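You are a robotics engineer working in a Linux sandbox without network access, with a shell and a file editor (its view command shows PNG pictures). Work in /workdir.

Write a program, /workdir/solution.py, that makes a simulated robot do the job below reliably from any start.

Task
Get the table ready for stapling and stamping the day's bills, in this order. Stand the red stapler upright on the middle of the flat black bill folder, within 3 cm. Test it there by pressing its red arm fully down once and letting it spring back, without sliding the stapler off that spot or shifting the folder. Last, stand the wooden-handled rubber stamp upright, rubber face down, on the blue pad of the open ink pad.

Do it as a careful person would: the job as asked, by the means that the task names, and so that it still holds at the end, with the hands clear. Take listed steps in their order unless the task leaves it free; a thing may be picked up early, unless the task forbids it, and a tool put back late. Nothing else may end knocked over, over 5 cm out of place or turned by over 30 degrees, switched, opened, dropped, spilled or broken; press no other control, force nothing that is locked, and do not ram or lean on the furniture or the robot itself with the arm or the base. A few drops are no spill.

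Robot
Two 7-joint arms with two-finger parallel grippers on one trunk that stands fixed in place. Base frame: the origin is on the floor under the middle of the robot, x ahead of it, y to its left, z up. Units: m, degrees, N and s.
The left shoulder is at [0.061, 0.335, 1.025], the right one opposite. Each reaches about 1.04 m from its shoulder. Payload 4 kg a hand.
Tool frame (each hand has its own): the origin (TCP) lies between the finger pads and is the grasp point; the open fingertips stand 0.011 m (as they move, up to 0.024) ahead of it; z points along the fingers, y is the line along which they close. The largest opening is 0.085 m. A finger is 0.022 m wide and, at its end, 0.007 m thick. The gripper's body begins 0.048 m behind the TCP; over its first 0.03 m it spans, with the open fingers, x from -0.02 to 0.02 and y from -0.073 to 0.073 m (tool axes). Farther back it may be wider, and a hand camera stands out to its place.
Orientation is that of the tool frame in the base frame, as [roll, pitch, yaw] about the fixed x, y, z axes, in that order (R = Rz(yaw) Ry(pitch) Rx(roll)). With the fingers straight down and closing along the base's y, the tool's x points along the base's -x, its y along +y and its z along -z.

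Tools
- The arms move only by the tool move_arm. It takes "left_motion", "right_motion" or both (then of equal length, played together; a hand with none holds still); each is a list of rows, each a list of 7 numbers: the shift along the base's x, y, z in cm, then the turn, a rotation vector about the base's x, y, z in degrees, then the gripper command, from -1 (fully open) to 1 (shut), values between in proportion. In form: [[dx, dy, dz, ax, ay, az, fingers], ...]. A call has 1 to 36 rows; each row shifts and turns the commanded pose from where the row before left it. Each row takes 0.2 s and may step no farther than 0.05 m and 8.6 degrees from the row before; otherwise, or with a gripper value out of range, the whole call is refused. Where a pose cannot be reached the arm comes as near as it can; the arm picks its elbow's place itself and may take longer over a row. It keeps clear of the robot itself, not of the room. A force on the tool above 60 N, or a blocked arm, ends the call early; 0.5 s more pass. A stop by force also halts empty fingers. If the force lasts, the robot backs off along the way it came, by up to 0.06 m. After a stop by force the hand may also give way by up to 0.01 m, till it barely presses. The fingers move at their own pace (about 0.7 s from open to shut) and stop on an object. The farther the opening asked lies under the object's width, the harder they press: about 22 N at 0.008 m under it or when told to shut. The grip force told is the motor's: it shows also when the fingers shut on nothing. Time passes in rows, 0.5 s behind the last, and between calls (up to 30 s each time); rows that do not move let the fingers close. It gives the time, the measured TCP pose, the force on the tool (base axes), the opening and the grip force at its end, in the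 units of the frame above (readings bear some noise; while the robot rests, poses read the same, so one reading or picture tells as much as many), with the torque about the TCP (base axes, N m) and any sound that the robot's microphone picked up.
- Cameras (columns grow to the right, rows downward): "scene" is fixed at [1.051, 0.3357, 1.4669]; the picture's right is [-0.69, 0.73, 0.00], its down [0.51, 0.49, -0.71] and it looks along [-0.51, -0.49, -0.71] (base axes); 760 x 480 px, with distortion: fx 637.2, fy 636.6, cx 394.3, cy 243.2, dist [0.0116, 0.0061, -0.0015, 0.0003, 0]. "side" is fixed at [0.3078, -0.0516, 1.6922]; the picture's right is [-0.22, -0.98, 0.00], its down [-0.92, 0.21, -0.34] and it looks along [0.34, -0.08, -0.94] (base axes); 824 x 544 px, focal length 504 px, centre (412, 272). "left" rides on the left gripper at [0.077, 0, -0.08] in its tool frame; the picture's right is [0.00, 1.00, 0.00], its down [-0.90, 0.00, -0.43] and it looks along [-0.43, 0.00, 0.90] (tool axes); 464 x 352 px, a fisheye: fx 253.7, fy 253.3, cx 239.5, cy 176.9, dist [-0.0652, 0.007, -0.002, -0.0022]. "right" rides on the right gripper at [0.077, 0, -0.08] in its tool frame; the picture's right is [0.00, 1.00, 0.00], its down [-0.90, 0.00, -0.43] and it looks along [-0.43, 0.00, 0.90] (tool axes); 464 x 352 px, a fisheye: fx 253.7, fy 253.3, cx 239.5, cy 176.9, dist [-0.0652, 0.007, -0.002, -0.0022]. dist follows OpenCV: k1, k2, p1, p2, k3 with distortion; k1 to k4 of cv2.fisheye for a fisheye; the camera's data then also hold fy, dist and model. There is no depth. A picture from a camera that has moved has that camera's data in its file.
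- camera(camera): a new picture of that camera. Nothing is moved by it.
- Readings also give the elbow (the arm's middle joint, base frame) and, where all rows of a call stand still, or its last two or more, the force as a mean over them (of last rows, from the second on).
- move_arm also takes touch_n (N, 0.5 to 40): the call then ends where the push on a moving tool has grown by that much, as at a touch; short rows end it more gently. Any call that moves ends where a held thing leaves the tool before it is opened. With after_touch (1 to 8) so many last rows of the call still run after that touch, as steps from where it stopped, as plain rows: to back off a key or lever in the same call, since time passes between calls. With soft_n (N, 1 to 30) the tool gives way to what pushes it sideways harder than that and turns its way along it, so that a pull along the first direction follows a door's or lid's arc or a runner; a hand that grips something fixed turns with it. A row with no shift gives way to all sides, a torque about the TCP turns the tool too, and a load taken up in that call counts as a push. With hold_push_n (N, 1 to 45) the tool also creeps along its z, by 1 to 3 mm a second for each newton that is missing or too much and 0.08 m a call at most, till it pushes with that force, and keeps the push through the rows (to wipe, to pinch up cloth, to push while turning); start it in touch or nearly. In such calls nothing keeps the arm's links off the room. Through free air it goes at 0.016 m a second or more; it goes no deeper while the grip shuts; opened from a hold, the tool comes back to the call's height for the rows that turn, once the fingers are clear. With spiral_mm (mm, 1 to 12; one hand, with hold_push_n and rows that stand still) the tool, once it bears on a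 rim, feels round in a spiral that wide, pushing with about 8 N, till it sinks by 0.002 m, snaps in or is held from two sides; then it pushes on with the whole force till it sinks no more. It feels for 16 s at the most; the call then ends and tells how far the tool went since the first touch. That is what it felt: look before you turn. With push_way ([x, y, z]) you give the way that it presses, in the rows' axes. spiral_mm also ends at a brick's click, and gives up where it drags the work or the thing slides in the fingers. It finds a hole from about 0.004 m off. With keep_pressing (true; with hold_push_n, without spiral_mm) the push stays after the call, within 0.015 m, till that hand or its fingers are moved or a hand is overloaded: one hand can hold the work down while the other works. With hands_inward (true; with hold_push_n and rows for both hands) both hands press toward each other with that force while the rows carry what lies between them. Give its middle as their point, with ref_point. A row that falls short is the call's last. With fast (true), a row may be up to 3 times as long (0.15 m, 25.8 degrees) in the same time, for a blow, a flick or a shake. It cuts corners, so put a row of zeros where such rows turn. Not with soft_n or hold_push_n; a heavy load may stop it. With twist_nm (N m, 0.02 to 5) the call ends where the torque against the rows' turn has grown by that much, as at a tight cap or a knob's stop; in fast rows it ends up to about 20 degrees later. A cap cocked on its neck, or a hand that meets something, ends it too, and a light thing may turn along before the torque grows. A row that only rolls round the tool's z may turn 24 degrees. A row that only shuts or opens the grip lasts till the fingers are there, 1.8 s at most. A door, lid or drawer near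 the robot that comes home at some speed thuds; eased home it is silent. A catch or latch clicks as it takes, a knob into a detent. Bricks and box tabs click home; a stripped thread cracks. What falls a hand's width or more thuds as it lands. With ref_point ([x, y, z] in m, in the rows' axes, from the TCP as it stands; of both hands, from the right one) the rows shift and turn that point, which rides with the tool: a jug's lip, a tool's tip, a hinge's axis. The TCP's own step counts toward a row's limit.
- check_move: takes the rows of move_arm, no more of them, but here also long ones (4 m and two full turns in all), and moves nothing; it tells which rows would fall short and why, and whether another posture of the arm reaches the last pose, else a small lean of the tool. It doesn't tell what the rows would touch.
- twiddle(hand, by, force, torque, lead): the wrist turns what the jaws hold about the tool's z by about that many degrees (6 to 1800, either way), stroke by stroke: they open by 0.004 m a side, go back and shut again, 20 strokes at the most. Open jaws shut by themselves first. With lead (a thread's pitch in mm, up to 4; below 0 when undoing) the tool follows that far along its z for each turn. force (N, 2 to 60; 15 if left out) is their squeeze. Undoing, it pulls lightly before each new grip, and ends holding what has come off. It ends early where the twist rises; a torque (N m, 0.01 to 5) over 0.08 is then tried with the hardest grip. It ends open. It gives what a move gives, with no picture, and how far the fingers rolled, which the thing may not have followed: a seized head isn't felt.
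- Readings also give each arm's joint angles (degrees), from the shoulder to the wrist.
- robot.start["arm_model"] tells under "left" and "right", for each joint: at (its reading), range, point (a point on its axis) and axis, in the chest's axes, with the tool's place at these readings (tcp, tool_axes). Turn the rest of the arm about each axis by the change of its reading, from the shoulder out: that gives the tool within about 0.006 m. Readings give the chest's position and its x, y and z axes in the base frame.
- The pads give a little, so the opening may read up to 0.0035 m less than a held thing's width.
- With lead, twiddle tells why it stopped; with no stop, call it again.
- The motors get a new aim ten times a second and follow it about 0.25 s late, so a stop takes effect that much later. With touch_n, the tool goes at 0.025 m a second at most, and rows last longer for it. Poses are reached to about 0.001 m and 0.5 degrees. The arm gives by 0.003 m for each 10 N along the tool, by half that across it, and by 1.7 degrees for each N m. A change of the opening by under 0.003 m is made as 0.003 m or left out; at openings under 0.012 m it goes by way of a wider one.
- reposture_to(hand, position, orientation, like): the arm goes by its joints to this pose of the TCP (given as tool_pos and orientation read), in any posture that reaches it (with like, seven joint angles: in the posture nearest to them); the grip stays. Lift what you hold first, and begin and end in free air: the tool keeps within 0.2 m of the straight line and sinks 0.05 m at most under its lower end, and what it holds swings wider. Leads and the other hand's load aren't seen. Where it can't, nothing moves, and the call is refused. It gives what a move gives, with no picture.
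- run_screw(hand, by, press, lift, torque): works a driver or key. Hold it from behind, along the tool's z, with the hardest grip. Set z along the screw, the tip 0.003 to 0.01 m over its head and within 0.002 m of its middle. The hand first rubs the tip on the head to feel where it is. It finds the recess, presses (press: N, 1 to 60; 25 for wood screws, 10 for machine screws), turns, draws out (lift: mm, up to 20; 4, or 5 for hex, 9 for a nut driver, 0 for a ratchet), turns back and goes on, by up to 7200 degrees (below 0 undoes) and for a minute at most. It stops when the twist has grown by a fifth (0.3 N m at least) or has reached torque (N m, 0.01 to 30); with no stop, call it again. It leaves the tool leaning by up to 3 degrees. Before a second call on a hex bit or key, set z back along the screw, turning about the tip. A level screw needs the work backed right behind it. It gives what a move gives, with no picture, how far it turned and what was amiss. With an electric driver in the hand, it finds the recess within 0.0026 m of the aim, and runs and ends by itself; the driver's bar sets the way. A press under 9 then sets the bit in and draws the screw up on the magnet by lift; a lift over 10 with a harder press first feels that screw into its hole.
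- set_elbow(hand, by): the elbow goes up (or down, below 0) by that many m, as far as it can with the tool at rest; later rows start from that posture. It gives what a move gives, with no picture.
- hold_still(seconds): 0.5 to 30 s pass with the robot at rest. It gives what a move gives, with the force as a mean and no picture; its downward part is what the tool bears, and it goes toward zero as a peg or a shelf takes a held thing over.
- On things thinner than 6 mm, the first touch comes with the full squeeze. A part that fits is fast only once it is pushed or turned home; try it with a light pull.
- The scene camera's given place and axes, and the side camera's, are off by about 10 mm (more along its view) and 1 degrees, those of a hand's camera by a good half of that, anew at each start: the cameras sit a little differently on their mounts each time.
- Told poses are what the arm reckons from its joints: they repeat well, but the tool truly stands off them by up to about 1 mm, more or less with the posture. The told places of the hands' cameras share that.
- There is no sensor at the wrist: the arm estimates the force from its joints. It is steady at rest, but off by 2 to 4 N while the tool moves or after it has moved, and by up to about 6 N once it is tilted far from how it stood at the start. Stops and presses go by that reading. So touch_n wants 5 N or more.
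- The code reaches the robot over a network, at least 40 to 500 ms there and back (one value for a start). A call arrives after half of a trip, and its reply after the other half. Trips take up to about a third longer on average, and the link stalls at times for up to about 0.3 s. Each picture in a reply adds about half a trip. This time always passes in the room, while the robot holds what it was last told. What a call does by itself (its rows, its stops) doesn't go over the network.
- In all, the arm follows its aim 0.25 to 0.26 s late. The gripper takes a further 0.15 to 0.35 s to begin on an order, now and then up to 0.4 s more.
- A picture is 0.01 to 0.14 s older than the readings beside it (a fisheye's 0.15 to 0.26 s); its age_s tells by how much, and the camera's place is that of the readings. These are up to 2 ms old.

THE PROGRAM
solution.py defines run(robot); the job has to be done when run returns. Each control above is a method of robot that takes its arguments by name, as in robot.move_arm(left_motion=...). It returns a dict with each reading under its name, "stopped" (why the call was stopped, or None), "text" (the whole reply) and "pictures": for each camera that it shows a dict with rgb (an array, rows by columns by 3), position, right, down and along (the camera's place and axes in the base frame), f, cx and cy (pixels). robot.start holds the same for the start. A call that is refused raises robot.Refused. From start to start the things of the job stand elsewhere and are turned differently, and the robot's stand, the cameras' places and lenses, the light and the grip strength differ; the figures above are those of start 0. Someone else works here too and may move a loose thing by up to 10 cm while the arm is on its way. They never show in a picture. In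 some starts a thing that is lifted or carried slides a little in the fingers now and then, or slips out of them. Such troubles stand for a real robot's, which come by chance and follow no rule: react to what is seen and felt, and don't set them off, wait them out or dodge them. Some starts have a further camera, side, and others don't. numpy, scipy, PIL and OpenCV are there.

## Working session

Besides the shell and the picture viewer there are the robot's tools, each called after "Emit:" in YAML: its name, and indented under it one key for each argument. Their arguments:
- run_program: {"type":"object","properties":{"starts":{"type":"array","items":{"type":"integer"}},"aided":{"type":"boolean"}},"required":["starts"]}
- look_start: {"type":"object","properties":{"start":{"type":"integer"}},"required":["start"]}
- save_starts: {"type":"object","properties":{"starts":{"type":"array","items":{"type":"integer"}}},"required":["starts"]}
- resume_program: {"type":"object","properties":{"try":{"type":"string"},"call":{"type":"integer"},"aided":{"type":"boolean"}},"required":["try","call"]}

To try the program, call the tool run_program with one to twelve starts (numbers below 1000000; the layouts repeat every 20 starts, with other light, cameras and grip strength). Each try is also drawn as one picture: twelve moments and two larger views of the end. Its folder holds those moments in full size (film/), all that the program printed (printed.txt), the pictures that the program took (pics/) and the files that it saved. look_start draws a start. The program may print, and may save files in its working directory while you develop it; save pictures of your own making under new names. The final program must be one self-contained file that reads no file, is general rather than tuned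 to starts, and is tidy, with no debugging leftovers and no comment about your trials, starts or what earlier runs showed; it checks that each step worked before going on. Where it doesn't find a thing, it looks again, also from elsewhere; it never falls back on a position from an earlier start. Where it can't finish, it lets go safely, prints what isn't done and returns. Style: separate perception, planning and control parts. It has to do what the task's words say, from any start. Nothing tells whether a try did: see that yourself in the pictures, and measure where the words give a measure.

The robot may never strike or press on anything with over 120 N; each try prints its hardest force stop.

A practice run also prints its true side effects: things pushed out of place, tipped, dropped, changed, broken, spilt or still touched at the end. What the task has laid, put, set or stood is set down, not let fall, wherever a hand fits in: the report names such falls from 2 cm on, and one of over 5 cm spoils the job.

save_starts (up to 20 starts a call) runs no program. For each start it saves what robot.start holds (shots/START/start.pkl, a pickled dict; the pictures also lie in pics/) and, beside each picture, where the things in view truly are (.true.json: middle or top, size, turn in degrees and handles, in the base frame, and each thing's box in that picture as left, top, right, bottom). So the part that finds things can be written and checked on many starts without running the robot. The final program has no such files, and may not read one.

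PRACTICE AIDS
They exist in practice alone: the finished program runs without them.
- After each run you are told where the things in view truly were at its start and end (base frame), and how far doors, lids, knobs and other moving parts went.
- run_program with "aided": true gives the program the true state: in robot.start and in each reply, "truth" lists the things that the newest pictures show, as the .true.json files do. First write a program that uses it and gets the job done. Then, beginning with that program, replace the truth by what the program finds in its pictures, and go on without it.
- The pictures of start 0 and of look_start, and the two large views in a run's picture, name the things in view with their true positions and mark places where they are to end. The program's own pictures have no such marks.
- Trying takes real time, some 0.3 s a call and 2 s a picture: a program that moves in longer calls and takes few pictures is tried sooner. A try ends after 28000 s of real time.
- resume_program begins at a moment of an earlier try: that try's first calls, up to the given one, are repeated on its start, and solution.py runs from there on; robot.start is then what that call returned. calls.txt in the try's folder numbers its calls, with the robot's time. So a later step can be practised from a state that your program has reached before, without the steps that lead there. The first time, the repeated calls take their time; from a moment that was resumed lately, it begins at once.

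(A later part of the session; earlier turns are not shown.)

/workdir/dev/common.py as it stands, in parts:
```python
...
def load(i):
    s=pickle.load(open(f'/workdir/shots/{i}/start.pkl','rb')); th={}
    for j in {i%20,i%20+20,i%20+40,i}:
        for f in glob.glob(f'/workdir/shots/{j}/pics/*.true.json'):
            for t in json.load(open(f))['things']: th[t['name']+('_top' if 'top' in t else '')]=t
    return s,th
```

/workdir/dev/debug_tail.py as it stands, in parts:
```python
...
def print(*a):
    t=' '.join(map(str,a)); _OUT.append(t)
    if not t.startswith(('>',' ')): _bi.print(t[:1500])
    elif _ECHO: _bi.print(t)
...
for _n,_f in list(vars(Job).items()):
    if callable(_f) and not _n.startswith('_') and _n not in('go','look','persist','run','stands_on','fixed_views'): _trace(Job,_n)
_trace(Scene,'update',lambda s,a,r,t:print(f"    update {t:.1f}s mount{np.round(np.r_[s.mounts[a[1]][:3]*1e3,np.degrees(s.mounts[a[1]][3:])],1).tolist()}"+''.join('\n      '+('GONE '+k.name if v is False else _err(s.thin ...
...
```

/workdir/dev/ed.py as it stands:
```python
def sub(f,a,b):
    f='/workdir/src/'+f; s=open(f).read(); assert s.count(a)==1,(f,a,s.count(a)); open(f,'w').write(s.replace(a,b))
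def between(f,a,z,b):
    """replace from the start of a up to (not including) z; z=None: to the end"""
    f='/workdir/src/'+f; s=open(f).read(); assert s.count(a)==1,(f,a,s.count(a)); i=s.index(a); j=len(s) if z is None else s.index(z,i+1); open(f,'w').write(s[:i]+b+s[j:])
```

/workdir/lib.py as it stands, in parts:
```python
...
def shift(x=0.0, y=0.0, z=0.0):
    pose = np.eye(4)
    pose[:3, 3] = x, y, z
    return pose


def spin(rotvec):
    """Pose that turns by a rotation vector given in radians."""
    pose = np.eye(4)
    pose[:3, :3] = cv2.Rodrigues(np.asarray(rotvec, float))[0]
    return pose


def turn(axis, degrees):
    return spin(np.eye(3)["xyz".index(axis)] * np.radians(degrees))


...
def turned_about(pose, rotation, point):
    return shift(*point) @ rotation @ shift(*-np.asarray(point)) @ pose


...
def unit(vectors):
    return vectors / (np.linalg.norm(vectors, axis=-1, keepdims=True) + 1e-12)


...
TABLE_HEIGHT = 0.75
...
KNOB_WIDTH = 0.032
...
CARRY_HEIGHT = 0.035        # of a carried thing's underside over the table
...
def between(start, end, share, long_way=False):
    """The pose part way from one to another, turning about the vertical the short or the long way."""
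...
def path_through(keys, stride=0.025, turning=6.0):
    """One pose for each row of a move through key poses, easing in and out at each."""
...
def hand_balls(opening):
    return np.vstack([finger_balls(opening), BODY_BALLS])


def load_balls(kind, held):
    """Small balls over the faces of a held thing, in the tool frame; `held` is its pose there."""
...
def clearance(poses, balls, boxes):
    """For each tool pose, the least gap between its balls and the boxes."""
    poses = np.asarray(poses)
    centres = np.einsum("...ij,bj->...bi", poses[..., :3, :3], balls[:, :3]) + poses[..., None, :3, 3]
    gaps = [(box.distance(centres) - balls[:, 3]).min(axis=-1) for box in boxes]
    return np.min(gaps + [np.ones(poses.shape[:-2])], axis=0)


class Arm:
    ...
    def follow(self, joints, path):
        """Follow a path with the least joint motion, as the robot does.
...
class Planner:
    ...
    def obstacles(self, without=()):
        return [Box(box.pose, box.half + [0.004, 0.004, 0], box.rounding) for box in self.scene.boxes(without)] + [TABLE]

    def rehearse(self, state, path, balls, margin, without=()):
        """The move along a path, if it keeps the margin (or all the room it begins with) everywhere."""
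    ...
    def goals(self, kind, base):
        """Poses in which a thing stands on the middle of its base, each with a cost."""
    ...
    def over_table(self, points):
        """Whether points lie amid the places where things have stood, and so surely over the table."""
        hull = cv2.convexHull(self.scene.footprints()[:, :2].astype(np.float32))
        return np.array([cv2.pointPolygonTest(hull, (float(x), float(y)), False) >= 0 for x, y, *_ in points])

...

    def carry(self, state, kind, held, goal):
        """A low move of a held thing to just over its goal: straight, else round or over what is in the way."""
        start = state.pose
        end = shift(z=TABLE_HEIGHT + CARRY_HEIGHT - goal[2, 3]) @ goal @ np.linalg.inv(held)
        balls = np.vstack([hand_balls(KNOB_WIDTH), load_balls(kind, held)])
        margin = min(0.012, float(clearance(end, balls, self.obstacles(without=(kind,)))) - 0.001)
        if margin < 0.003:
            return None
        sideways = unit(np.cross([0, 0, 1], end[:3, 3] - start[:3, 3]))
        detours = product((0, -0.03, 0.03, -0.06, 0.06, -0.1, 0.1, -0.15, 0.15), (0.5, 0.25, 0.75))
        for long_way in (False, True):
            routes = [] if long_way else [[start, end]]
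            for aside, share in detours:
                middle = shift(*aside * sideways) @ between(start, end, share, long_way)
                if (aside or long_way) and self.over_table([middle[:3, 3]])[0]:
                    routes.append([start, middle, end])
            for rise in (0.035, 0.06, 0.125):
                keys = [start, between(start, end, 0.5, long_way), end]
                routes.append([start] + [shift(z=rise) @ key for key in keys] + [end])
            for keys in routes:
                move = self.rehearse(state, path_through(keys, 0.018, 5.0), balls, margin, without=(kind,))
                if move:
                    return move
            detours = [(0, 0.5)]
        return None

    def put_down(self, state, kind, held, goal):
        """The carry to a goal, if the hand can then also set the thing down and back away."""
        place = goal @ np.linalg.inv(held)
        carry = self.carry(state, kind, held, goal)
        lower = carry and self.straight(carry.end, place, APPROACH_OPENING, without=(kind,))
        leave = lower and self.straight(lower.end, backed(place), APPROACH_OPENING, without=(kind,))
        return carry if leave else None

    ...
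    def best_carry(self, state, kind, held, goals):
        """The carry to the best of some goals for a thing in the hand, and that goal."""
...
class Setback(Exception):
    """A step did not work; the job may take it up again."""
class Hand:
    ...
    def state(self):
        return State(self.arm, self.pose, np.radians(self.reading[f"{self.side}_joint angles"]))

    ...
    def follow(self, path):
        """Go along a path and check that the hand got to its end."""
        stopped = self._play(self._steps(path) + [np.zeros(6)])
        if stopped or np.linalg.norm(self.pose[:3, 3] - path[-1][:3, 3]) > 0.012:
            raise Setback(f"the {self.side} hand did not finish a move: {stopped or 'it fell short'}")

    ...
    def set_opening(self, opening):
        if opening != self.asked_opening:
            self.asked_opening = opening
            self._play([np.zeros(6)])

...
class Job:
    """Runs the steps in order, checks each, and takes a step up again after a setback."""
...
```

```bash
cd /workdir && cat dev/layouts.py; python3 dev/layouts.py; ls -la my/*.png | tail -5
```

```text
import sys; sys.path[:0]=['.','dev']
from test_detect import *
ims=[]
for i in range(20):
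    s,th=load(i); im=np.full((400,300,3),255,np.uint8)
    px=lambda p:np.int32(np.c_[(0.3-p[:,1])*400*300/360,(1.1-p[:,0])*400*300/360+30])
    for k,c in zip(KINDS,[(0,0,255),(60,60,60),(0,140,255),(255,0,0),(0,160,0),(120,120,0)]):
        if NAME[k] not in th: continue
        t=Thing(k,truth(th,k))
        for b in t.boxes(): cv2.polylines(im,[cv2.convexHull(px(b.corners()))],True,c,1)
        if k is STAPLER: cv2.circle(im,tuple(px(apply(t.pose,[STAPLER_PRESS_SPOT]))[0].tolist()),3,c,-1)
    t=th.get('ink pad'); t and cv2.circle(im,tuple(px(np.array([t['centre']]))[0].tolist()),2,(255,0,0),-1)
    for h in('left','right'): cv2.drawMarker(im,tuple(px(np.array([s[h+'_tool_pos']]))[0].tolist()),(200,0,200),0,10)
    cv2.putText(im,f"{i} z {s['left_tool_pos'][2]:.2f} {s['right_tool_pos'][2]:.2f}",(5,18),0,.5,(0,0,0),1); cv2.rectangle(im,(0,0),(299,399),(0,0,0)); ims.append(im[:330])
cv2.imwrite('my/layouts.png',np.vstack([np.hstack(ims[k:k+5]) for k in range(0,20,5)]))
-rw-r--r-- 1 agent agent 3438303 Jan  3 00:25 my/scene_6.png
-rw-r--r-- 1 agent agent 3373216 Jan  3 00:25 my/side_0.png
-rw-r--r-- 1 agent agent 3274016 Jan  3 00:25 my/side_12.png
-rw-r--r-- 1 agent agent 1170692 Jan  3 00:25 my/side_18.png
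-rw-r--r-- 1 agent agent 3350115 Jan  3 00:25 my/side_6.png
```

View /workdir/my/layouts.png

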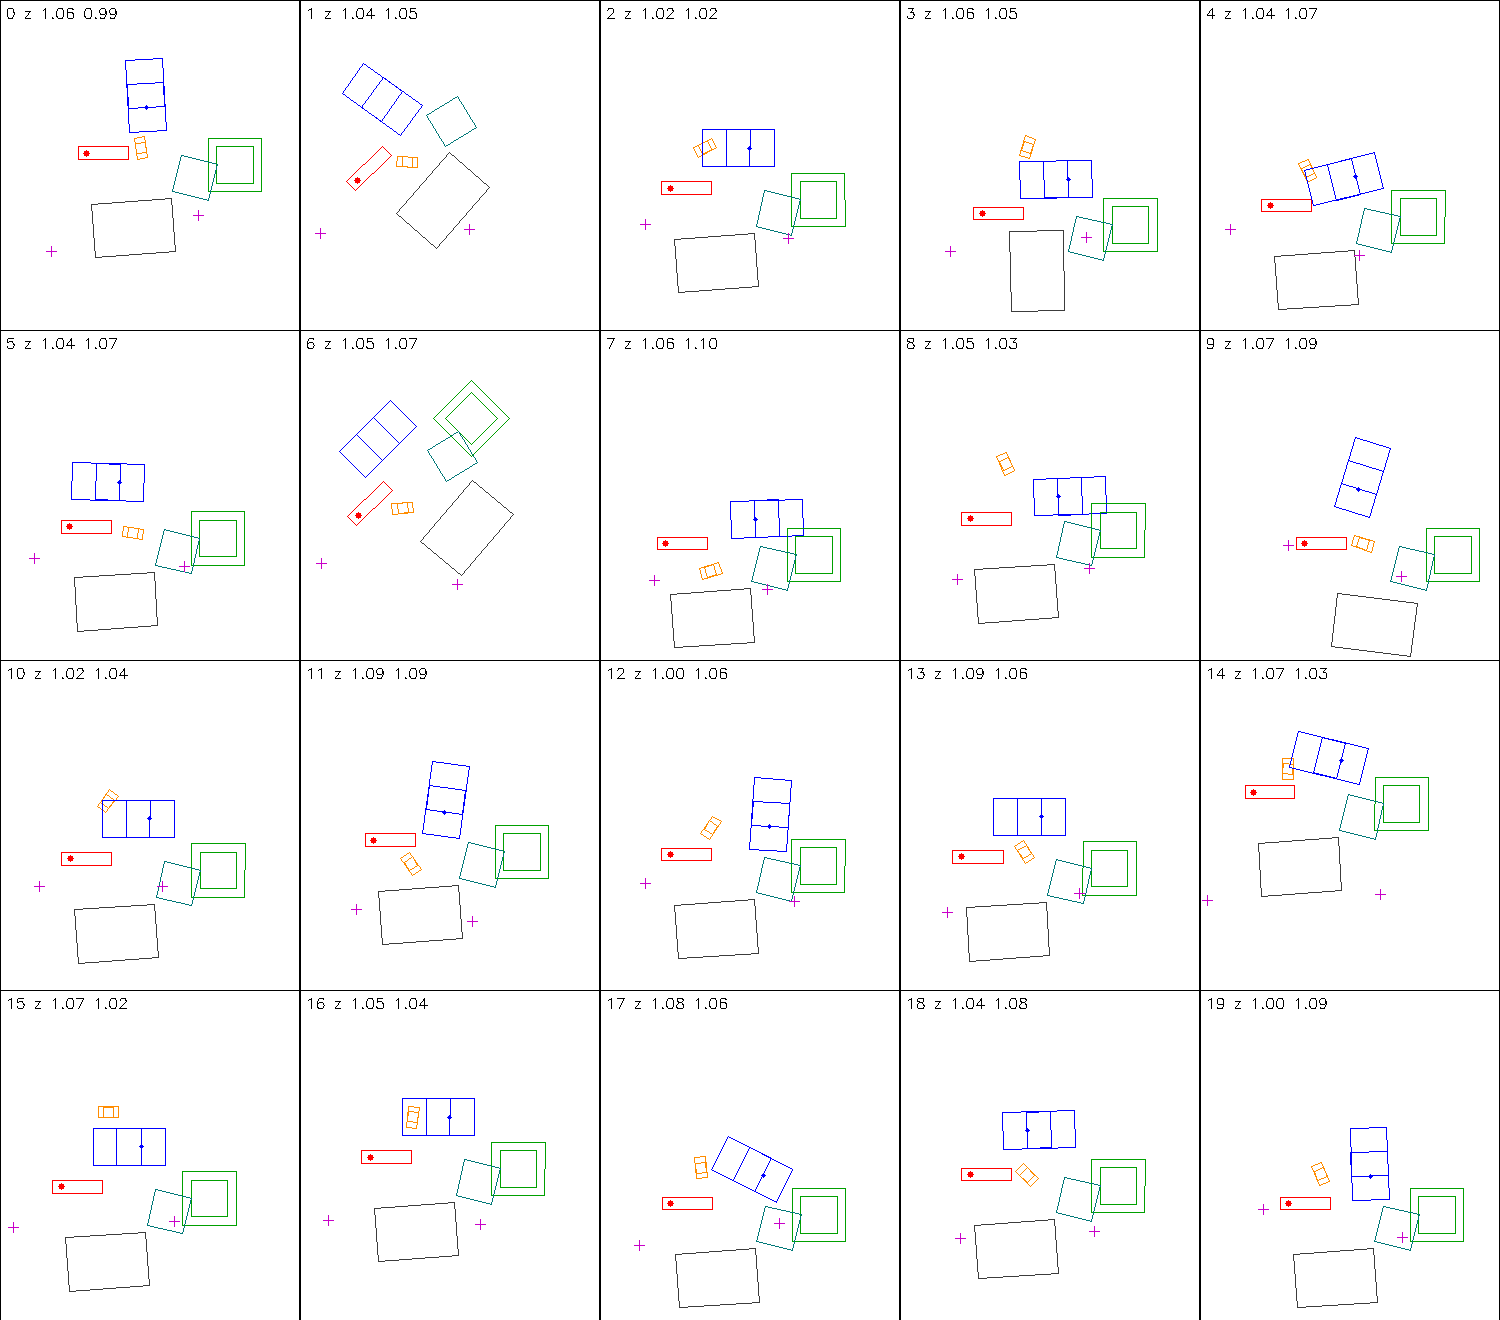

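```bash
cd /workdir && python3 - <<'EOF'
import sys; sys.path.insert(0,'dev')
from ed import *
D='d_planning.py'
between(D,'''    def carry(self, state''','''    def put_down(''','''    def _carry_routes(self, start, end):
        """Key poses of the ways to carry a thing: straight, round, round with the thing turned slim, and over."""
        sideways = unit(np.cross([0, 0, 1], end[:3, 3] - start[:3, 3]))

        def via(share, aside=0.0, yaw=0.0, long_way=False):
            pose = shift(*aside * sideways) @ between(start, end, share, long_way)
            return turned_about(pose, turn("z", yaw), pose[:3, 3])

        detours = [[via(share, aside)] for aside in (-0.03, 0.03, -0.06, 0.06, -0.1, 0.1, -0.15, 0.15)
                   for share in (0.5, 0.25, 0.75)]
        detours += [[via(0.15, aside / 2, yaw), via(0.65, aside, yaw)]
                    for yaw in (-45, 45, -80, 80) for aside in (0, -0.03, 0.03, -0.06, 0.06, -0.09, 0.09)]
        detours += [[via(0.5, long_way=True)]]
        yield [start, end]
        for keys in detours:
            if self.over_table([key[:3, 3] for key in keys]).all():
                yield [start, *keys, end]
        for long_way, rise in product((False, True), (0.035, 0.06, 0.125)):
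            yield [start, *(shift(z=rise) @ key for key in (start, via(0.5, long_way=long_way), end)), end]

    def carry(self, state, kind, held, goal):
        """A move of a held thing to just over its goal, low over the table if it can be."""
        end = shift(z=TABLE_HEIGHT + CARRY_HEIGHT - goal[2, 3]) @ goal @ np.linalg.inv(held)
        balls = np.vstack([hand_balls(KNOB_WIDTH), load_balls(kind, held)])
        margin = min(0.012, float(clearance(end, balls, self.obstacles(without=(kind,)))) - 0.001)
        if margin < 0.003:
            return None
        moves = (self.rehearse(state, path_through(keys, 0.018, 5.0), balls, margin, without=(kind,))
                 for keys in self._carry_routes(state.pose, end))
        return next(filter(None, moves), None)

''')
EOF
cat >> dev/debug_tail.py <<'EOF'

_SABOTAGE=()
_done=set()
_bring=Job.bring_to
def _bring_to(self,kind,base):
    if kind.name in _SABOTAGE and kind not in _done:
        _done.add(kind); h=self.hand; rng=np.random.default_rng(int(self.robot.start['left_tool_pos'][0]*1e4)+int(self.robot.start['pictures']['scene']['f']*100))
        carry,goal=self.planner.best_carry(h.state,*self.load,self.planner.goals(kind,base))
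        h.follow(carry.path[:max(1,int(len(carry.path)*rng.uniform(.1,.9)))])
        T=h.pose@self.load[1]; first=rng.choice([-1,1])
        for ang in(first*50,-first*50,first*35,-first*35,0):
            end=turned_about(h.pose,spin(T[:3,0]*np.radians(ang)),h.pose[:3,3]); end=shift(z=-.005)@end
            m=self.planner.rehearse(h.state,path_through([h.pose,end]),hand_balls(.06),.003,without=(kind,))
            if m: break
        p0=h.pose; print(f'SABOTAGE {kind.name} {ang}'); h.follow(m.path); h.set_opening(.06); h.follow(path_through([h.pose,shift(z=.05)@h.pose,shift(z=.05)@p0])); h.set_opening(0.0)
        raise Setback('sabotage')
    return _bring(self,kind,base)
Job.bring_to=_bring_to
EOF
cat > build.sh <<'EOF'
#!/bin/bash
# ./build.sh -> lib.py ; ./build.sh debug [sabotage tuple] -> solution.py with the debugging appendix ; ./build.sh final -> solution.py
cd /workdir; cat src/*.py > lib.py
[ "$1" = debug ] && { cat lib.py dev/debug_tail.py > solution.py; [ -n "$2" ] && echo "_SABOTAGE=$2" >> solution.py; }
[ "$1" = final ] && cp lib.py solution.py
exit 0
EOF
./build.sh debug "('stapler','stamp')"; export OMP_NUM_THREADS=1 OPENBLAS_NUM_THREADS=1; time python3 dev/test_plan.py 0 20 | grep -v "zmax0.000" | grep -B1 zmax
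```

```text
6:
    transfer(1.0) left park(0.1) viewpoint(0.1)[14] viewpoint(0.2)[10] viewpoint(0.1)[16] transfer(1.1)[10] az-45 lean20 hd-45 c0.24 slack0.166 best_carry(0.9)[30] zmax0.060 az-40 lean20 hd-40 slack0.074 press(0.0)[3] az-40 lean10 hd-40
real	1m12.490s
user	2m5.058s
sys	0m4.772s
```

Emit:
run_program:
  starts: [2,4,9,10]
  aided: true

```text
start 2: the program ran to its end; ended at 0 s after 0 calls; force stops 0; side effects: none; picture: runs/009_start2/film.png
truly, at the start (base frame, m): stapler middle [0.626, 0.04, 0.766], turned -90.0 degrees; bill folder middle [0.401, -0.05, 0.756], turned -176.0 degrees; stapler arm middle [0.626, 0.038, 0.791], turned to -0.0 degrees (shut 0.0, open 9.0); rubber stamp middle [0.747, -0.015, 0.789], turned 117.0 degrees; ink pad top [0.746, -0.114, 0.764], turned 180.0 degrees; small potted tree middle [0.591, -0.355, 0.892], turned 180.0 degrees; napkin dispenser middle [0.551, -0.235, 0.817], turned 166.0 degrees; ink pad middle [0.746, -0.15, 0.758], turned 180.0 degrees
truly, at the end (base frame, m): stapler middle [0.626, 0.04, 0.766], turned -90.0 degrees; bill folder middle [0.401, -0.05, 0.756], turned -176.0 degrees; stapler arm middle [0.626, 0.038, 0.791], turned to -0.0 degrees (shut 0.0, open 9.0); rubber stamp middle [0.747, -0.015, 0.789], turned 117.0 degrees; ink pad top [0.746, -0.114, 0.764], turned 180.0 degrees; small potted tree middle [0.591, -0.355, 0.892], turned 180.0 degrees; napkin dispenser middle [0.551, -0.235, 0.817], turned 166.0 degrees; ink pad middle [0.746, -0.15, 0.758], turned 180.0 degrees
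truly, parts that move: stapler arm turns from 0 (shut) to 9 (open) degrees: -0 at the start, -0 to -0 on the way, -0 at the end
Traceback (most recent call last):
  File "solution.py", line 1649, in run
    try: _run(rec)
         ~~~~^^^^^
  File "solution.py", line 1596, in run
    Job(robot).run()
    ~~~~~~~~~~~~~~^^
  File "solution.py", line 1589, in run
    while steps and self.persist(steps[0][1]):
                    ~~~~~~~~~~~~^^^^^^^^^^^^^
  File "solution.py", line 1569, in persist
    if self.attempt(step):
       ~~~~~~~~~~~~^^^^^^
  File "solution.py", line 1635, in g
    t=_tm.process_time(); r=f(self,*a,**k)
                            ~^^^^^^^^^^^^^
TypeError: Job.attempt() takes 1 positional argument but 2 were given

start 4: the program ran to its end; ended at 0 s after 0 calls; force stops 0; side effects: none; picture: runs/009_start4/film.png
truly, at the start (base frame, m): stapler middle [0.574, 0.04, 0.766], turned -90.0 degrees; bill folder middle [0.349, -0.05, 0.756], turned -176.0 degrees; stapler arm middle [0.574, 0.039, 0.791], turned to -0.0 degrees (shut 0.0, open 9.0); rubber stamp middle [0.678, -0.023, 0.789], turned -155.0 degrees; ink pad top [0.652, -0.132, 0.764], turned -166.0 degrees; napkin dispenser middle [0.499, -0.235, 0.817], turned 166.0 degrees; small potted tree middle [0.539, -0.355, 0.892], turned -180.0 degrees; ink pad middle [0.661, -0.167, 0.758], turned -166.0 degrees
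truly, at the end (base frame, m): stapler middle [0.574, 0.04, 0.766], turned -90.0 degrees; bill folder middle [0.349, -0.05, 0.756], turned -176.0 degrees; stapler arm middle [0.574, 0.039, 0.791], turned to -0.0 degrees (shut 0.0, open 9.0); rubber stamp middle [0.678, -0.023, 0.789], turned -155.0 degrees; ink pad top [0.652, -0.132, 0.764], turned -166.0 degrees; napkin dispenser middle [0.499, -0.235, 0.817], turned 166.0 degrees; small potted tree middle [0.539, -0.355, 0.892], turned -180.0 degrees; ink pad middle [0.661, -0.167, 0.758], turned -166.0 degrees
truly, parts that move: stapler arm turns from 0 (shut) to 9 (open) degrees: -0 at the start, -0 to -0 on the way, -0 at the end
Traceback (most recent call last):
  File "solution.py", line 1649, in run
    try: _run(rec)
         ~~~~^^^^^
  File "solution.py", line 1596, in run
    Job(robot).run()
    ~~~~~~~~~~~~~~^^
  File "solution.py", line 1589, in run
    while steps and self.persist(steps[0][1]):
                    ~~~~~~~~~~~~^^^^^^^^^^^^^
  File "solution.py", line 1569, in persist
    if self.attempt(step):
       ~~~~~~~~~~~~^^^^^^
  File "solution.py", line 1635, in g
    t=_tm.process_time(); r=f(self,*a,**k)
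                            ~^^^^^^^^^^^^^
TypeError: Job.attempt() takes 1 positional argument but 2 were given

start 9: the program ran to its end; ended at 0 s after 0 calls; force stops 0; side effects: none; picture: runs/009_start9/film.png
truly, at the start (base frame, m): stapler middle [0.55, -0.063, 0.766], turned -90.0 degrees; bill folder middle [0.306, -0.223, 0.756], turned 173.0 degrees; stapler arm middle [0.55, -0.065, 0.791], turned to -0.0 degrees (shut 0.0, open 9.0); rubber stamp middle [0.549, -0.189, 0.789], turned 71.0 degrees; ink pad top [0.747, -0.187, 0.764], turned 73.0 degrees; small potted tree middle [0.515, -0.458, 0.892], turned 180.0 degrees; napkin dispenser middle [0.475, -0.338, 0.817], turned 166.0 degrees; ink pad middle [0.712, -0.176, 0.758], turned 73.0 degrees
truly, at the end (base frame, m): stapler middle [0.55, -0.063, 0.766], turned -90.0 degrees; bill folder middle [0.306, -0.223, 0.756], turned 173.0 degrees; stapler arm middle [0.55, -0.065, 0.791], turned to -0.0 degrees (shut 0.0, open 9.0); rubber stamp middle [0.549, -0.189, 0.789], turned 71.0 degrees; ink pad top [0.747, -0.187, 0.764], turned 73.0 degrees; small potted tree middle [0.515, -0.458, 0.892], turned 180.0 degrees; napkin dispenser middle [0.475, -0.338, 0.817], turned 166.0 degrees; ink pad middle [0.712, -0.176, 0.758], turned 73.0 degrees
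truly, parts that move: stapler arm turns from 0 (shut) to 9 (open) degrees: -0 at the start, -0 to -0 on the way, -0 at the end
Traceback (most recent call last):
  File "solution.py", line 1649, in run
    try: _run(rec)
         ~~~~^^^^^
  File "solution.py", line 1596, in run
    Job(robot).run()
    ~~~~~~~~~~~~~~^^
  File "solution.py", line 1589, in run
    while steps and self.persist(steps[0][1]):
                    ~~~~~~~~~~~~^^^^^^^^^^^^^
  File "solution.py", line 1569, in persist
    if self.attempt(step):
       ~~~~~~~~~~~~^^^^^^
  File "solution.py", line 1635, in g
    t=_tm.process_time(); r=f(self,*a,**k)
                            ~^^^^^^^^^^^^^
TypeError: Job.attempt() takes 1 positional argument but 2 were given

start 10: the program ran to its end; ended at 0 s after 0 calls; force stops 0; side effects: none; picture: runs/009_start10/film.png
truly, at the start (base frame, m): stapler middle [0.594, 0.04, 0.766], turned -90.0 degrees; bill folder middle [0.369, -0.05, 0.756], turned -176.0 degrees; stapler arm middle [0.594, 0.038, 0.791], turned to -0.0 degrees (shut 0.0, open 9.0); rubber stamp middle [0.766, -0.023, 0.789], turned -36.0 degrees; ink pad top [0.714, -0.114, 0.764], turned 180.0 degrees; napkin dispenser middle [0.519, -0.235, 0.817], turned 166.0 degrees; small potted tree middle [0.559, -0.355, 0.892], turned 180.0 degrees; ink pad middle [0.714, -0.15, 0.758], turned 180.0 degrees
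truly, at the end (base frame, m): stapler middle [0.594, 0.04, 0.766], turned -90.0 degrees; bill folder middle [0.369, -0.05, 0.756], turned -176.0 degrees; stapler arm middle [0.594, 0.038, 0.791], turned to -0.0 degrees (shut 0.0, open 9.0); rubber stamp middle [0.766, -0.023, 0.789], turned -36.0 degrees; ink pad top [0.714, -0.114, 0.764], turned 180.0 degrees; napkin dispenser middle [0.519, -0.235, 0.817], turned 166.0 degrees; small potted tree middle [0.559, -0.355, 0.892], turned 180.0 degrees; ink pad middle [0.714, -0.15, 0.758], turned 180.0 degrees
truly, parts that move: stapler arm turns from 0 (shut) to 9 (open) degrees: -0 at the start, -0 to -0 on the way, -0 at the end
Traceback (most recent call last):
  File "solution.py", line 1649, in run
    try: _run(rec)
         ~~~~^^^^^
  File "solution.py", line 1596, in run
    Job(robot).run()
    ~~~~~~~~~~~~~~^^
  File "solution.py", line 1589, in run
    while steps and self.persist(steps[0][1]):
                    ~~~~~~~~~~~~^^^^^^^^^^^^^
  File "solution.py", line 1569, in persist
    if self.attempt(step):
       ~~~~~~~~~~~~^^^^^^
  File "solution.py", line 1635, in g
    t=_tm.process_time(); r=f(self,*a,**k)
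                            ~^^^^^^^^^^^^^
TypeError: Job.attempt() takes 1 positional argument but 2 were given
```

```bash
cd /workdir && sed -i "s/_n not in('go',/_n not in('attempt','go',/" dev/debug_tail.py && rm -rf runs/009_* && ./build.sh debug "('stapler','stamp')"
```

```text
(no output)
```

Emit:
run_program:
  starts: [2,4,9,10]
  aided: true

```text
start 2: the program ran to its end; ended at 260 s after 124 calls; force stops 0; side effects: none; picture: runs/010_start2/film.png
truly, at the start (base frame, m): stapler middle [0.626, 0.04, 0.766], turned -90.0 degrees; bill folder middle [0.401, -0.05, 0.756], turned -176.0 degrees; stapler arm middle [0.626, 0.038, 0.791], turned to -0.0 degrees (shut 0.0, open 9.0); rubber stamp middle [0.747, -0.015, 0.789], turned 117.0 degrees; ink pad top [0.746, -0.114, 0.764], turned 180.0 degrees; small potted tree middle [0.591, -0.355, 0.892], turned 180.0 degrees; napkin dispenser middle [0.551, -0.235, 0.817], turned 166.0 degrees; ink pad middle [0.746, -0.15, 0.758], turned 180.0 degrees
truly, at the end (base frame, m): stapler middle [0.401, -0.05, 0.778], turned -86.0 degrees; bill folder middle [0.402, -0.051, 0.756], turned -176.0 degrees; stapler arm middle [0.402, -0.052, 0.803], turned to -0.0 degrees (shut 0.0, open 9.0); rubber stamp middle [0.745, -0.115, 0.803], turned -180.0 degrees; ink pad top [0.746, -0.114, 0.764], turned 180.0 degrees; small potted tree middle [0.591, -0.355, 0.892], turned 180.0 degrees; napkin dispenser middle [0.551, -0.235, 0.817], turned 166.0 degrees
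truly, parts that move: stapler arm turns from 0 (shut) to 9 (open) degrees: -0 at the start, -0 to 9 on the way, -0 at the end
SABOTAGE stapler -50
Setback: sabotage.
SABOTAGE stamp -50
Setback: sabotage.
The job is done.

start 4: the program ran to its end; ended at 239 s after 105 calls; force stops 0; side effects: stamp tipped; stamp was dropped, not set down; rubber stamp was let fall 6 cm into its place; picture: runs/010_start4/film.png
truly, at the start (base frame, m): stapler middle [0.574, 0.04, 0.766], turned -90.0 degrees; bill folder middle [0.349, -0.05, 0.756], turned -176.0 degrees; stapler arm middle [0.574, 0.039, 0.791], turned to -0.0 degrees (shut 0.0, open 9.0); rubber stamp middle [0.678, -0.023, 0.789], turned -155.0 degrees; ink pad top [0.652, -0.132, 0.764], turned -166.0 degrees; napkin dispenser middle [0.499, -0.235, 0.817], turned 166.0 degrees; small potted tree middle [0.539, -0.355, 0.892], turned -180.0 degrees; ink pad middle [0.661, -0.167, 0.758], turned -166.0 degrees
truly, at the end (base frame, m): stapler middle [0.35, -0.051, 0.778], turned -86.0 degrees; bill folder middle [0.349, -0.051, 0.756], turned -176.0 degrees; stapler arm middle [0.35, -0.052, 0.803], turned to -0.0 degrees (shut 0.0, open 9.0); rubber stamp middle [0.662, -0.013, 0.766], turned -174.0 degrees; ink pad top [0.652, -0.133, 0.764], turned -166.0 degrees; small potted tree middle [0.539, -0.355, 0.892], turned -180.0 degrees; napkin dispenser middle [0.499, -0.235, 0.817], turned 166.0 degrees
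truly, parts that move: stapler arm turns from 0 (shut) to 9 (open) degrees: -0 at the start, -0 to 9 on the way, -0 at the end
SABOTAGE stapler 35
Setback: sabotage.
SABOTAGE stamp -50
Setback: sabotage.
Setback: no hand can reach the stamp.
Setback: no hand can reach the stamp.
Setback: no hand can reach the stamp.
Setback: no hand can reach the stamp.
Setback: no hand can reach the stamp.
Setback: no hand can reach the stamp.
Not done: standing the stamp on the ink pad.

start 9: the program ran to its end; ended at 267 s after 145 calls; force stops 0; side effects: none; picture: runs/010_start9/film.png
truly, at the start (base frame, m): stapler middle [0.55, -0.063, 0.766], turned -90.0 degrees; bill folder middle [0.306, -0.223, 0.756], turned 173.0 degrees; stapler arm middle [0.55, -0.065, 0.791], turned to -0.0 degrees (shut 0.0, open 9.0); rubber stamp middle [0.549, -0.189, 0.789], turned 71.0 degrees; ink pad top [0.747, -0.187, 0.764], turned 73.0 degrees; small potted tree middle [0.515, -0.458, 0.892], turned 180.0 degrees; napkin dispenser middle [0.475, -0.338, 0.817], turned 166.0 degrees; ink pad middle [0.712, -0.176, 0.758], turned 73.0 degrees
truly, at the end (base frame, m): stapler middle [0.307, -0.224, 0.778], turned -97.0 degrees; bill folder middle [0.306, -0.224, 0.756], turned 173.0 degrees; stapler arm middle [0.307, -0.225, 0.803], turned to -0.0 degrees (shut 0.0, open 9.0); rubber stamp middle [0.745, -0.188, 0.803], turned 73.0 degrees; ink pad top [0.747, -0.187, 0.764], turned 73.0 degrees; small potted tree middle [0.515, -0.458, 0.892], turned 180.0 degrees; napkin dispenser middle [0.475, -0.338, 0.817], turned 166.0 degrees
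truly, parts that move: stapler arm turns from 0 (shut) to 9 (open) degrees: -0 at the start, -0 to 9 on the way, -0 at the end
Setback: the fingers met something on the way to the stapler.
SABOTAGE stapler -50
Setback: sabotage.
SABOTAGE stamp 35
Setback: sabotage.
The job is done.

start 10: the program ran to its end; ended at 340 s after 154 calls; force stops 0; side effects: none; picture: runs/010_start10/film.png
truly, at the start (base frame, m): stapler middle [0.594, 0.04, 0.766], turned -90.0 degrees; bill folder middle [0.369, -0.05, 0.756], turned -176.0 degrees; stapler arm middle [0.594, 0.038, 0.791], turned to -0.0 degrees (shut 0.0, open 9.0); rubber stamp middle [0.766, -0.023, 0.789], turned -36.0 degrees; ink pad top [0.714, -0.114, 0.764], turned 180.0 degrees; napkin dispenser middle [0.519, -0.235, 0.817], turned 166.0 degrees; small potted tree middle [0.559, -0.355, 0.892], turned 180.0 degrees; ink pad middle [0.714, -0.15, 0.758], turned 180.0 degrees
truly, at the end (base frame, m): stapler middle [0.369, -0.05, 0.778], turned -86.0 degrees; bill folder middle [0.369, -0.051, 0.756], turned -176.0 degrees; stapler arm middle [0.369, -0.051, 0.803], turned to -0.0 degrees (shut 0.0, open 9.0); rubber stamp middle [0.713, -0.116, 0.803], turned -1.0 degrees; ink pad top [0.715, -0.116, 0.764], turned 179.0 degrees; small potted tree middle [0.559, -0.355, 0.892], turned 180.0 degrees; napkin dispenser middle [0.519, -0.235, 0.817], turned 166.0 degrees
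truly, parts that move: stapler arm turns from 0 (shut) to 9 (open) degrees: -0 at the start, -0 to 9 on the way, -0 at the end
Setback: the stapler is not clearly seen.
SABOTAGE stapler -50
Setback: sabotage.
SABOTAGE stamp -50
Setback: sabotage.
The job is done.
```

```bash
cd /workdir && cat > show.sh <<'EOF'
#!/bin/bash
# show.sh run pattern n : n lines from the pattern on
grep -m1 -A$3 -- "$2" /workdir/runs/$1/debug.txt | sed 's/move_arm //; s/stopped in row/STOP/; s/the force on the tool changed by as much as was asked.*/touch/; s/\.0,/,/g' | cut -c1-170
EOF
chmod +x show.sh; ./show.sh 010_start2 "Setback: sab" 75; echo; grep -c roll_stapler runs/010_*/debug.txt
```

```text
Setback: sabotage.
> recover []
  #31 t71.6 left n1  pos[0.6016, 0.0254, 0.8754] rpy[-180, 0, 90.0] F[-1, -0.9, -0.4] w0.0853 g0  
> place_stapler []
> stand ['stapler', 'bill folder']
> confirm ['stapler', 'bill folder']
  #32 camera left
    update 1.0s mount[-3.8, -0.2, -5.7, -0, -0.2, -0.0]
      stapler@(0.612,0.031,0.750) h94 tilt0 fit0.92 sh1.00 m0.00 ERR(-1,-0,0)/0 ttilt0
      stamp@(0.745,-0.016,0.750) h116 tilt0 fit0.68 sh0.94 m0.00 ERR(-2,-1,0)/-1 ttilt0
> study ['bill folder']
  #33 t75.6 left n9  pos[0.4, -0.051, 0.9902] rpy[-180, 0, 80.0] F[1.7, 2.3, 0.3] w0.0853 g0  
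  #34 camera left
    update 1.0s mount[-3.7, 0.1, -6.3, 0.1, -0.2, -0.0]
      bill folder@(0.401,-0.051,0.750) h4 tilt0 fit0.91 sh1.00 m0.00 ERR(-0,-1,0)/-0 ttilt0
> pick_up ['stapler', 'bill folder']
> hover_over ['stapler', 'bill folder']
> plan_transfer ['stapler', 'bill folder']
> work_with ['left']
> study ['bill folder']
  #35 t79.1 left n3  pos[0.4012, -0.051, 0.9901] rpy[-180, 0, 80.0] F[1.3, 2.2, 0.8] w0.0853 g0  
  #36 camera left
    update 1.0s mount[-3.7, 0.2, -6.5, 0.1, -0.2, -0.0]
      bill folder@(0.401,-0.051,0.750) h4 tilt0 fit0.92 sh1.00 m0.00 ERR(-0,-1,0)/-0 ttilt0
> study ['stapler']
  #37 t83.1 left n9  pos[0.6125, 0.0309, 0.9901] rpy[-180, -0, 80.0] F[-0.9, -0.5, 0.7] w0.0853 g0  
  #38 camera left
    update 1.2s mount[-3.8, 0.4, -6.5, 0.1, -0.2, -0.0]
      stapler@(0.612,0.030,0.750) h94 tilt0 fit0.94 sh1.00 m0.00 ERR(-1,-1,0)/-0 ttilt0
      stamp@(0.747,-0.017,0.750) h117 tilt0 fit0.71 sh1.00 m0.00 ERR(-0,-2,0)/-0 ttilt0
  #39 t89.3 left n17  pos[0.6125, 0.0297, 0.9305] rpy[180, 0, -20.0] F[0.5, -0.9, -0.5] w0.0853 g0  
  #40 camera left
    update 1.1s mount[-3.7, 0.2, -6.9, 0.1, -0.2, -0.0]
      stapler@(0.613,0.030,0.750) h94 tilt0 fit0.83 sh1.00 m0.00 ERR(-0,-1,0)/-0 ttilt0
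      stamp@(0.747,-0.017,0.750) h117 tilt0 fit0.91 sh0.56 m0.00 ERR(-0,-2,0)/0 ttilt0
> plan_transfer ['stapler', 'bill folder']
> work_with ['left']
> hover ['', 'stapler']
  #41 t94.5 left n12  pos[0.612, 0.0279, 0.8856] rpy[-180, 0, -86.0] F[-0.8, -0.6, 0.9] w0.0853 g0  
  #42 camera left
    update 1.6s mount[-3.4, -0.1, -6.3, 0, -0.2, -0.1]
      stapler@(0.613,0.030,0.750) h94 tilt0 fit0.85 sh1.00 m0.00 ERR(-0,-1,0)/-0 ttilt0
      stamp@(0.746,-0.017,0.750) h118 tilt0 fit0.71 sh1.00 m0.00 ERR(-1,-2,0)/1 ttilt0
  #43 t97.8 left n1  pos[0.6122, 0.0278, 0.8859] rpy[-180, 0, -86.0] F[-0.8, -0.7, 0.8] w0.0643 g0  
  #44 t99.2 left n3  pos[0.6134, 0.027, 0.886] rpy[180, -0, -86.0] F[-0.9, 0.5, -0.7] w0.0643 g0  
  #45 t104.2 left n21 {'touch_n': 6.0} pos[0.613, 0.0272, 0.7908] rpy[180, 0, -86.0] F[0, -0.7, -1.5] w0.0643 g0  
  #46 camera left
  #47 t106.2 left n1  pos[0.613, 0.0273, 0.7903] rpy[-180, 0, -86.0] F[0.2, 0.2, -1.1] w0.0348 g29  
  #48 t108.2 left n6  pos[0.6134, 0.0263, 0.8266] rpy[180, 0, -86.0] F[-0.1, 0.2, -4.0] w0.0348 g30  
> bring_to ['stapler', 'bill folder']
> check_load []
  #49 camera left
    in hand 0.1s stapler@(0.612,0.030,0.789) h94 tilt1 fit0.97 sh0.40 m0.00 ERR(-1,-2,3)/0 ttilt0 moved[-1.3, 0.1, 3.7] turned[0.5, 0.9, 0.4]
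    update 0.1s mount[-3.4, -0.1, -6.3, 0, -0.2, -0.1]
      stamp@(0.746,-0.017,0.750) h117 tilt0 fit0.79 sh1.00 m0.00 ERR(-1,-2,0)/0 ttilt0
  #50 t112.5 left n15  pos[0.4016, -0.0531, 0.8222] rpy[-180, -1, -87.0] F[-2.1, 1.4, -3.3] w0.0348 g29  
> check_load []
  #51 camera left
    in hand 0.1s stapler@(0.402,-0.051,0.785) h93 tilt1 fit0.97 sh0.40 m0.00 ERR(-1,-1,3)/0 ttilt1 moved[1.1, -1, 0.5] turned[-0.8, -1.2, -0.3]
    update 0.1s mount[-3.4, -0.1, -6.3, 0, -0.2, -0.1]
      bill folder@(0.401,-0.051,0.750) h4 tilt0 fit0.90 sh0.58 m0.00 ERR(0,-1,0)/-0 ttilt0
> set_down ['']
  #52 t114.7 left n4  pos[0.4013, -0.0542, 0.8129] rpy[-180, 0, -86.0] F[-0.6, 0.8, -3.5] w0.0348 g29  
  #53 t117.3 left n11 {'touch_n': 5.0} pos[0.4014, -0.0537, 0.8025] rpy[180, 0, -86.0] F[-1.3, -0.6, -1.8] w0.0348 g29 STOP 9 (left hand): touch
  #54 t118.8 left n7 {'touch_n': 5.0} pos[0.4007, -0.0538, 0.8025] rpy[180, 0, -86.0] F[-0.9, 0.6, -3.4] w0.0348 g29 STOP 4 (left hand): touch
  #55 t120.6 left n1  pos[0.401, -0.0538, 0.8026] rpy[180, 0, -86.0] F[-0.9, 0.5, -1.8] w0.0643 g0  
  #56 t123.2 left n9  pos[0.4018, -0.0536, 0.8976] rpy[180, 0, -86.0] F[0.6, 0.5, -1.9] w0.0643 g0  
  #57 t124.8 left n1  pos[0.4018, -0.0536, 0.8975] rpy[180, 0, -86.0] F[0.6, 0.7, -1.8] w0.0853 g0  
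> confirm ['stapler', 'bill folder']
  #58 camera left
    update 2.3s mount[-3.4, 0.4, -6.2, 0.1, -0.2, -0.1]
      stapler@(0.401,-0.051,0.762) h93 tilt0 fit0.72 sh1.00 m0.00 ERR(-0,-1,0)/-1 ttilt0
      bill folder@(0.401,-0.052,0.750) h4 tilt0 fit0.80 sh0.94 m0.00 ERR(0,-1,0)/-0 ttilt0
> test_stapler []
> stand ['stapler', 'bill folder']
> confirm ['stapler', 'bill folder']

runs/010_start10/debug.txt:0
runs/010_start2/debug.txt:0
runs/010_start4/debug.txt:0
runs/010_start9/debug.txt:0
```

```bash
cd /workdir && ./show.sh 010_start2 "SABOTAGE stamp" 95
```

```text
SABOTAGE stamp -50
  #94 t193.9 left n11  pos[0.7466, -0.028, 0.8399] rpy[-132, -9, -88.0] F[-1.7, 1.6, -0.9] w0.0304 g28  
  #95 t195.3 left n1  pos[0.747, -0.0277, 0.8404] rpy[-132, -9, -88.0] F[-1.4, 1.8, -0.4] w0.0600 g0  
  #96 t199.1 left n15  pos[0.7461, -0.0277, 0.8949] rpy[180, -30, -71.0] F[-1.8, -0.7, -0.2] w0.0600 g0  
  #97 t200.8 left n1  pos[0.746, -0.0278, 0.8948] rpy[180, -30, -71.0] F[-1.8, -0.8, -0.1] w0.0000 g23  
Setback: sabotage.
> recover []
  #98 t202.8 left n1  pos[0.746, -0.0278, 0.8948] rpy[180, -30, -71.0] F[-1.9, -0.8, -0.0] w0.0853 g0  
> place_stamp []
> stand ['stamp', 'ink pad']
> confirm ['stamp', 'ink pad']
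  #99 camera left
    update 1.5s mount[-3.8, 0.9, -6.3, 0.2, -0.1, -0.1]
      stamp@(0.761,-0.011,0.750) h130 tilt0 fit0.74 sh1.00 m0.78 ERR(-0,-1,-0)/0 ttilt0
      ink pad@(0.745,-0.115,0.750) h0 tilt0 fit0.98 sh1.00 m0.00 ERR(-1,-1,0)/0 ttiltNone
> pick_up ['stamp', 'ink pad']
> hover_over ['stamp', 'ink pad']
> plan_transfer ['stamp', 'ink pad']
> work_with ['left']
> study ['ink pad']
  #100 t207.0 left n5  pos[0.7042, -0.0441, 0.9757] rpy[-180, -20, -60.0] F[-0.6, 0.3, 1.3] w0.0853 g0  
  #101 camera left
    update 1.0s mount[-4, 1, -6.2, 0.2, -0.1, -0.1]
      stamp@(0.761,-0.011,0.750) h129 tilt0 fit0.88 sh1.00 m0.78 ERR(0,-1,-0)/-1 ttilt0
      ink pad@(0.745,-0.115,0.750) h-0 tilt0 fit0.98 sh1.00 m0.00 ERR(-1,-1,0)/-0 ttiltNone
> study ['stamp']
  #102 t210.4 left n6  pos[0.7205, 0.0601, 0.9755] rpy[-180, -20, -60.0] F[-0.2, 1, -1.4] w0.0853 g0  
  #103 camera left
    update 1.0s mount[-4.1, 0.6, -6.2, 0.1, -0, -0.1]
      stamp@(0.761,-0.012,0.750) h130 tilt0 fit0.81 sh1.00 m0.78 ERR(0,-2,-0)/0 ttilt0
      ink pad@(0.745,-0.115,0.750) h-0 tilt0 fit0.99 sh1.00 m0.00 ERR(-1,-1,0)/-0 ttiltNone
  #104 t216.4 left n19  pos[0.7038, -0.0335, 0.92] rpy[180, 20, -160.0] F[-1.3, -0.9, 0.2] w0.0853 g0  
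  #105 camera left
    update 1.4s mount[-4.4, 0.3, -6.6, -0, -0, -0.3]
      stamp@(0.759,-0.010,0.750) h130 tilt0 fit0.72 sh1.00 m0.78 ERR(-2,-0,-0)/-0 ttilt0
      ink pad@(0.745,-0.114,0.750) h0 tilt0 fit0.93 sh1.00 m0.00 ERR(-1,-0,0)/0 ttiltNone
> plan_transfer ['stamp', 'ink pad']
> work_with ['left']
> hover ['', 'stamp']
  #106 t223.5 left n19  pos[0.739, 0.0327, 0.8921] rpy[-180, -30, -65.0] F[-0.8, 1, -0.3] w0.0853 g0  
  #107 camera left
    update 1.3s mount[-4.3, 0.1, -6.5, -0.1, -0.1, -0.3]
      stamp@(0.761,-0.011,0.750) h130 tilt0 fit0.82 sh1.00 m0.78 ERR(0,-1,-0)/0 ttilt0
      ink pad@(0.746,-0.115,0.750) h0 tilt0 fit0.99 sh1.00 m0.00 ERR(-0,-1,0)/0 ttiltNone
  #108 t226.9 left n1  pos[0.7389, 0.0327, 0.8923] rpy[-180, -30, -65.0] F[-0.9, 1, -0.4] w0.0643 g0  
  #109 t228.2 left n3  pos[0.741, 0.0316, 0.8916] rpy[-180, -30, -65.0] F[0.4, -0.5, -0.9] w0.0643 g0  
  #110 t233.0 left n20 {'touch_n': 6.0} pos[0.7621, -0.0098, 0.8102] rpy[180, -30, -65.0] F[-1.4, -0.2, -0.5] w0.0643 g0  
  #111 camera left
  #112 t235.1 left n1  pos[0.7622, -0.0098, 0.8107] rpy[180, -30, -65.0] F[-1.3, -0.3, -0.3] w0.0304 g28  
  #113 t237.1 left n6  pos[0.7617, -0.0091, 0.8451] rpy[180, -30, -65.0] F[-1.8, -1.3, -2.5] w0.0304 g28  
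> bring_to ['stamp', 'ink pad']
> check_load []
  #114 camera left
    in hand 0.0s stamp@(0.762,-0.011,0.785) h131 tilt1 fit0.93 sh0.45 m0.00 ERR(0,-1,1)/1 ttilt1 moved[0.2, -1.7, -0.6] turned[-0.9, 0.5, 1.1]
    update 0.0s mount[-4.3, 0.1, -6.5, -0.1, -0.1, -0.3]
      ink pad@(0.746,-0.115,0.750) h0 tilt0 fit0.98 sh1.00 m0.00 ERR(-0,-1,0)/0 ttiltNone
  #115 t240.9 left n12  pos[0.7446, -0.1163, 0.8457] rpy[-179, -30, -16.0] F[-2.7, 0.4, -1.0] w0.0304 g29  
> check_load []
  #116 camera left
    in hand 0.1s stamp@(0.746,-0.116,0.787) h179 tilt1 fit0.95 sh0.45 m0.00 ERR(1,-1,1)/0 ttilt1 moved[0.5, 0.4, 2.2] turned[0, -0.6, -1.1]
    update 0.0s mount[-4.3, 0.1, -6.5, -0.1, -0.1, -0.3]
> set_down ['']
  #117 t243.0 left n4  pos[0.7458, -0.1146, 0.8363] rpy[-179, -29, -15.0] F[-0.6, 0.3, 0.1] w0.0304 g29  
  #118 t245.9 left n11 {'touch_n': 5.0} pos[0.7449, -0.1163, 0.8243] rpy[-179, -29, -15.0] F[-0.5, -1.6, 0.5] w0.0304 g29 STOP 11 (left hand): touch
  #119 t247.9 left n6 {'touch_n': 5.0} pos[0.7447, -0.1156, 0.8242] rpy[-180, -29, -15.0] F[0.3, 0.5, 0.6] w0.0304 g28 STOP 6 (left hand): touch
  #120 t249.4 left n1  pos[0.7448, -0.1156, 0.8241] rpy[-180, -29, -15.0] F[0.6, 0.4, 0.2] w0.0640 g0  
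  #121 t252.1 left n9  pos[0.6994, -0.1044, 0.9066] rpy[-180, -29, -15.0] F[-1.2, 0.7, -1.6] w0.0640 g0  
  #122 t253.6 left n1  pos[0.6995, -0.1044, 0.9066] rpy[-180, -29, -15.0] F[-1.3, 0.6, -1.7] w0.0848 g0  
> confirm ['stamp', 'ink pad']
  #123 camera left
    update 0.7s mount[-4.2, 0.1, -6.6, -0.1, -0.1, -0.3]
      stamp@(0.745,-0.116,0.764) h-179 tilt0 fit0.84 sh1.00 m0.00 ERR(0,-1,0)/1 ttilt0
      ink pad@(0.745,-0.114,0.750) h-0 tilt0 fit0.97 sh1.00 m0.00 ERR(-1,-0,0)/-0 ttiltNone
> withdraw []
  #124 t259.9 left n22  pos[0.41, 0.4851, 1.1207] rpy[180, 0, 0.0] F[-1.2, 0.4, -2.0] w0.0848 g0  
The job is done.
```

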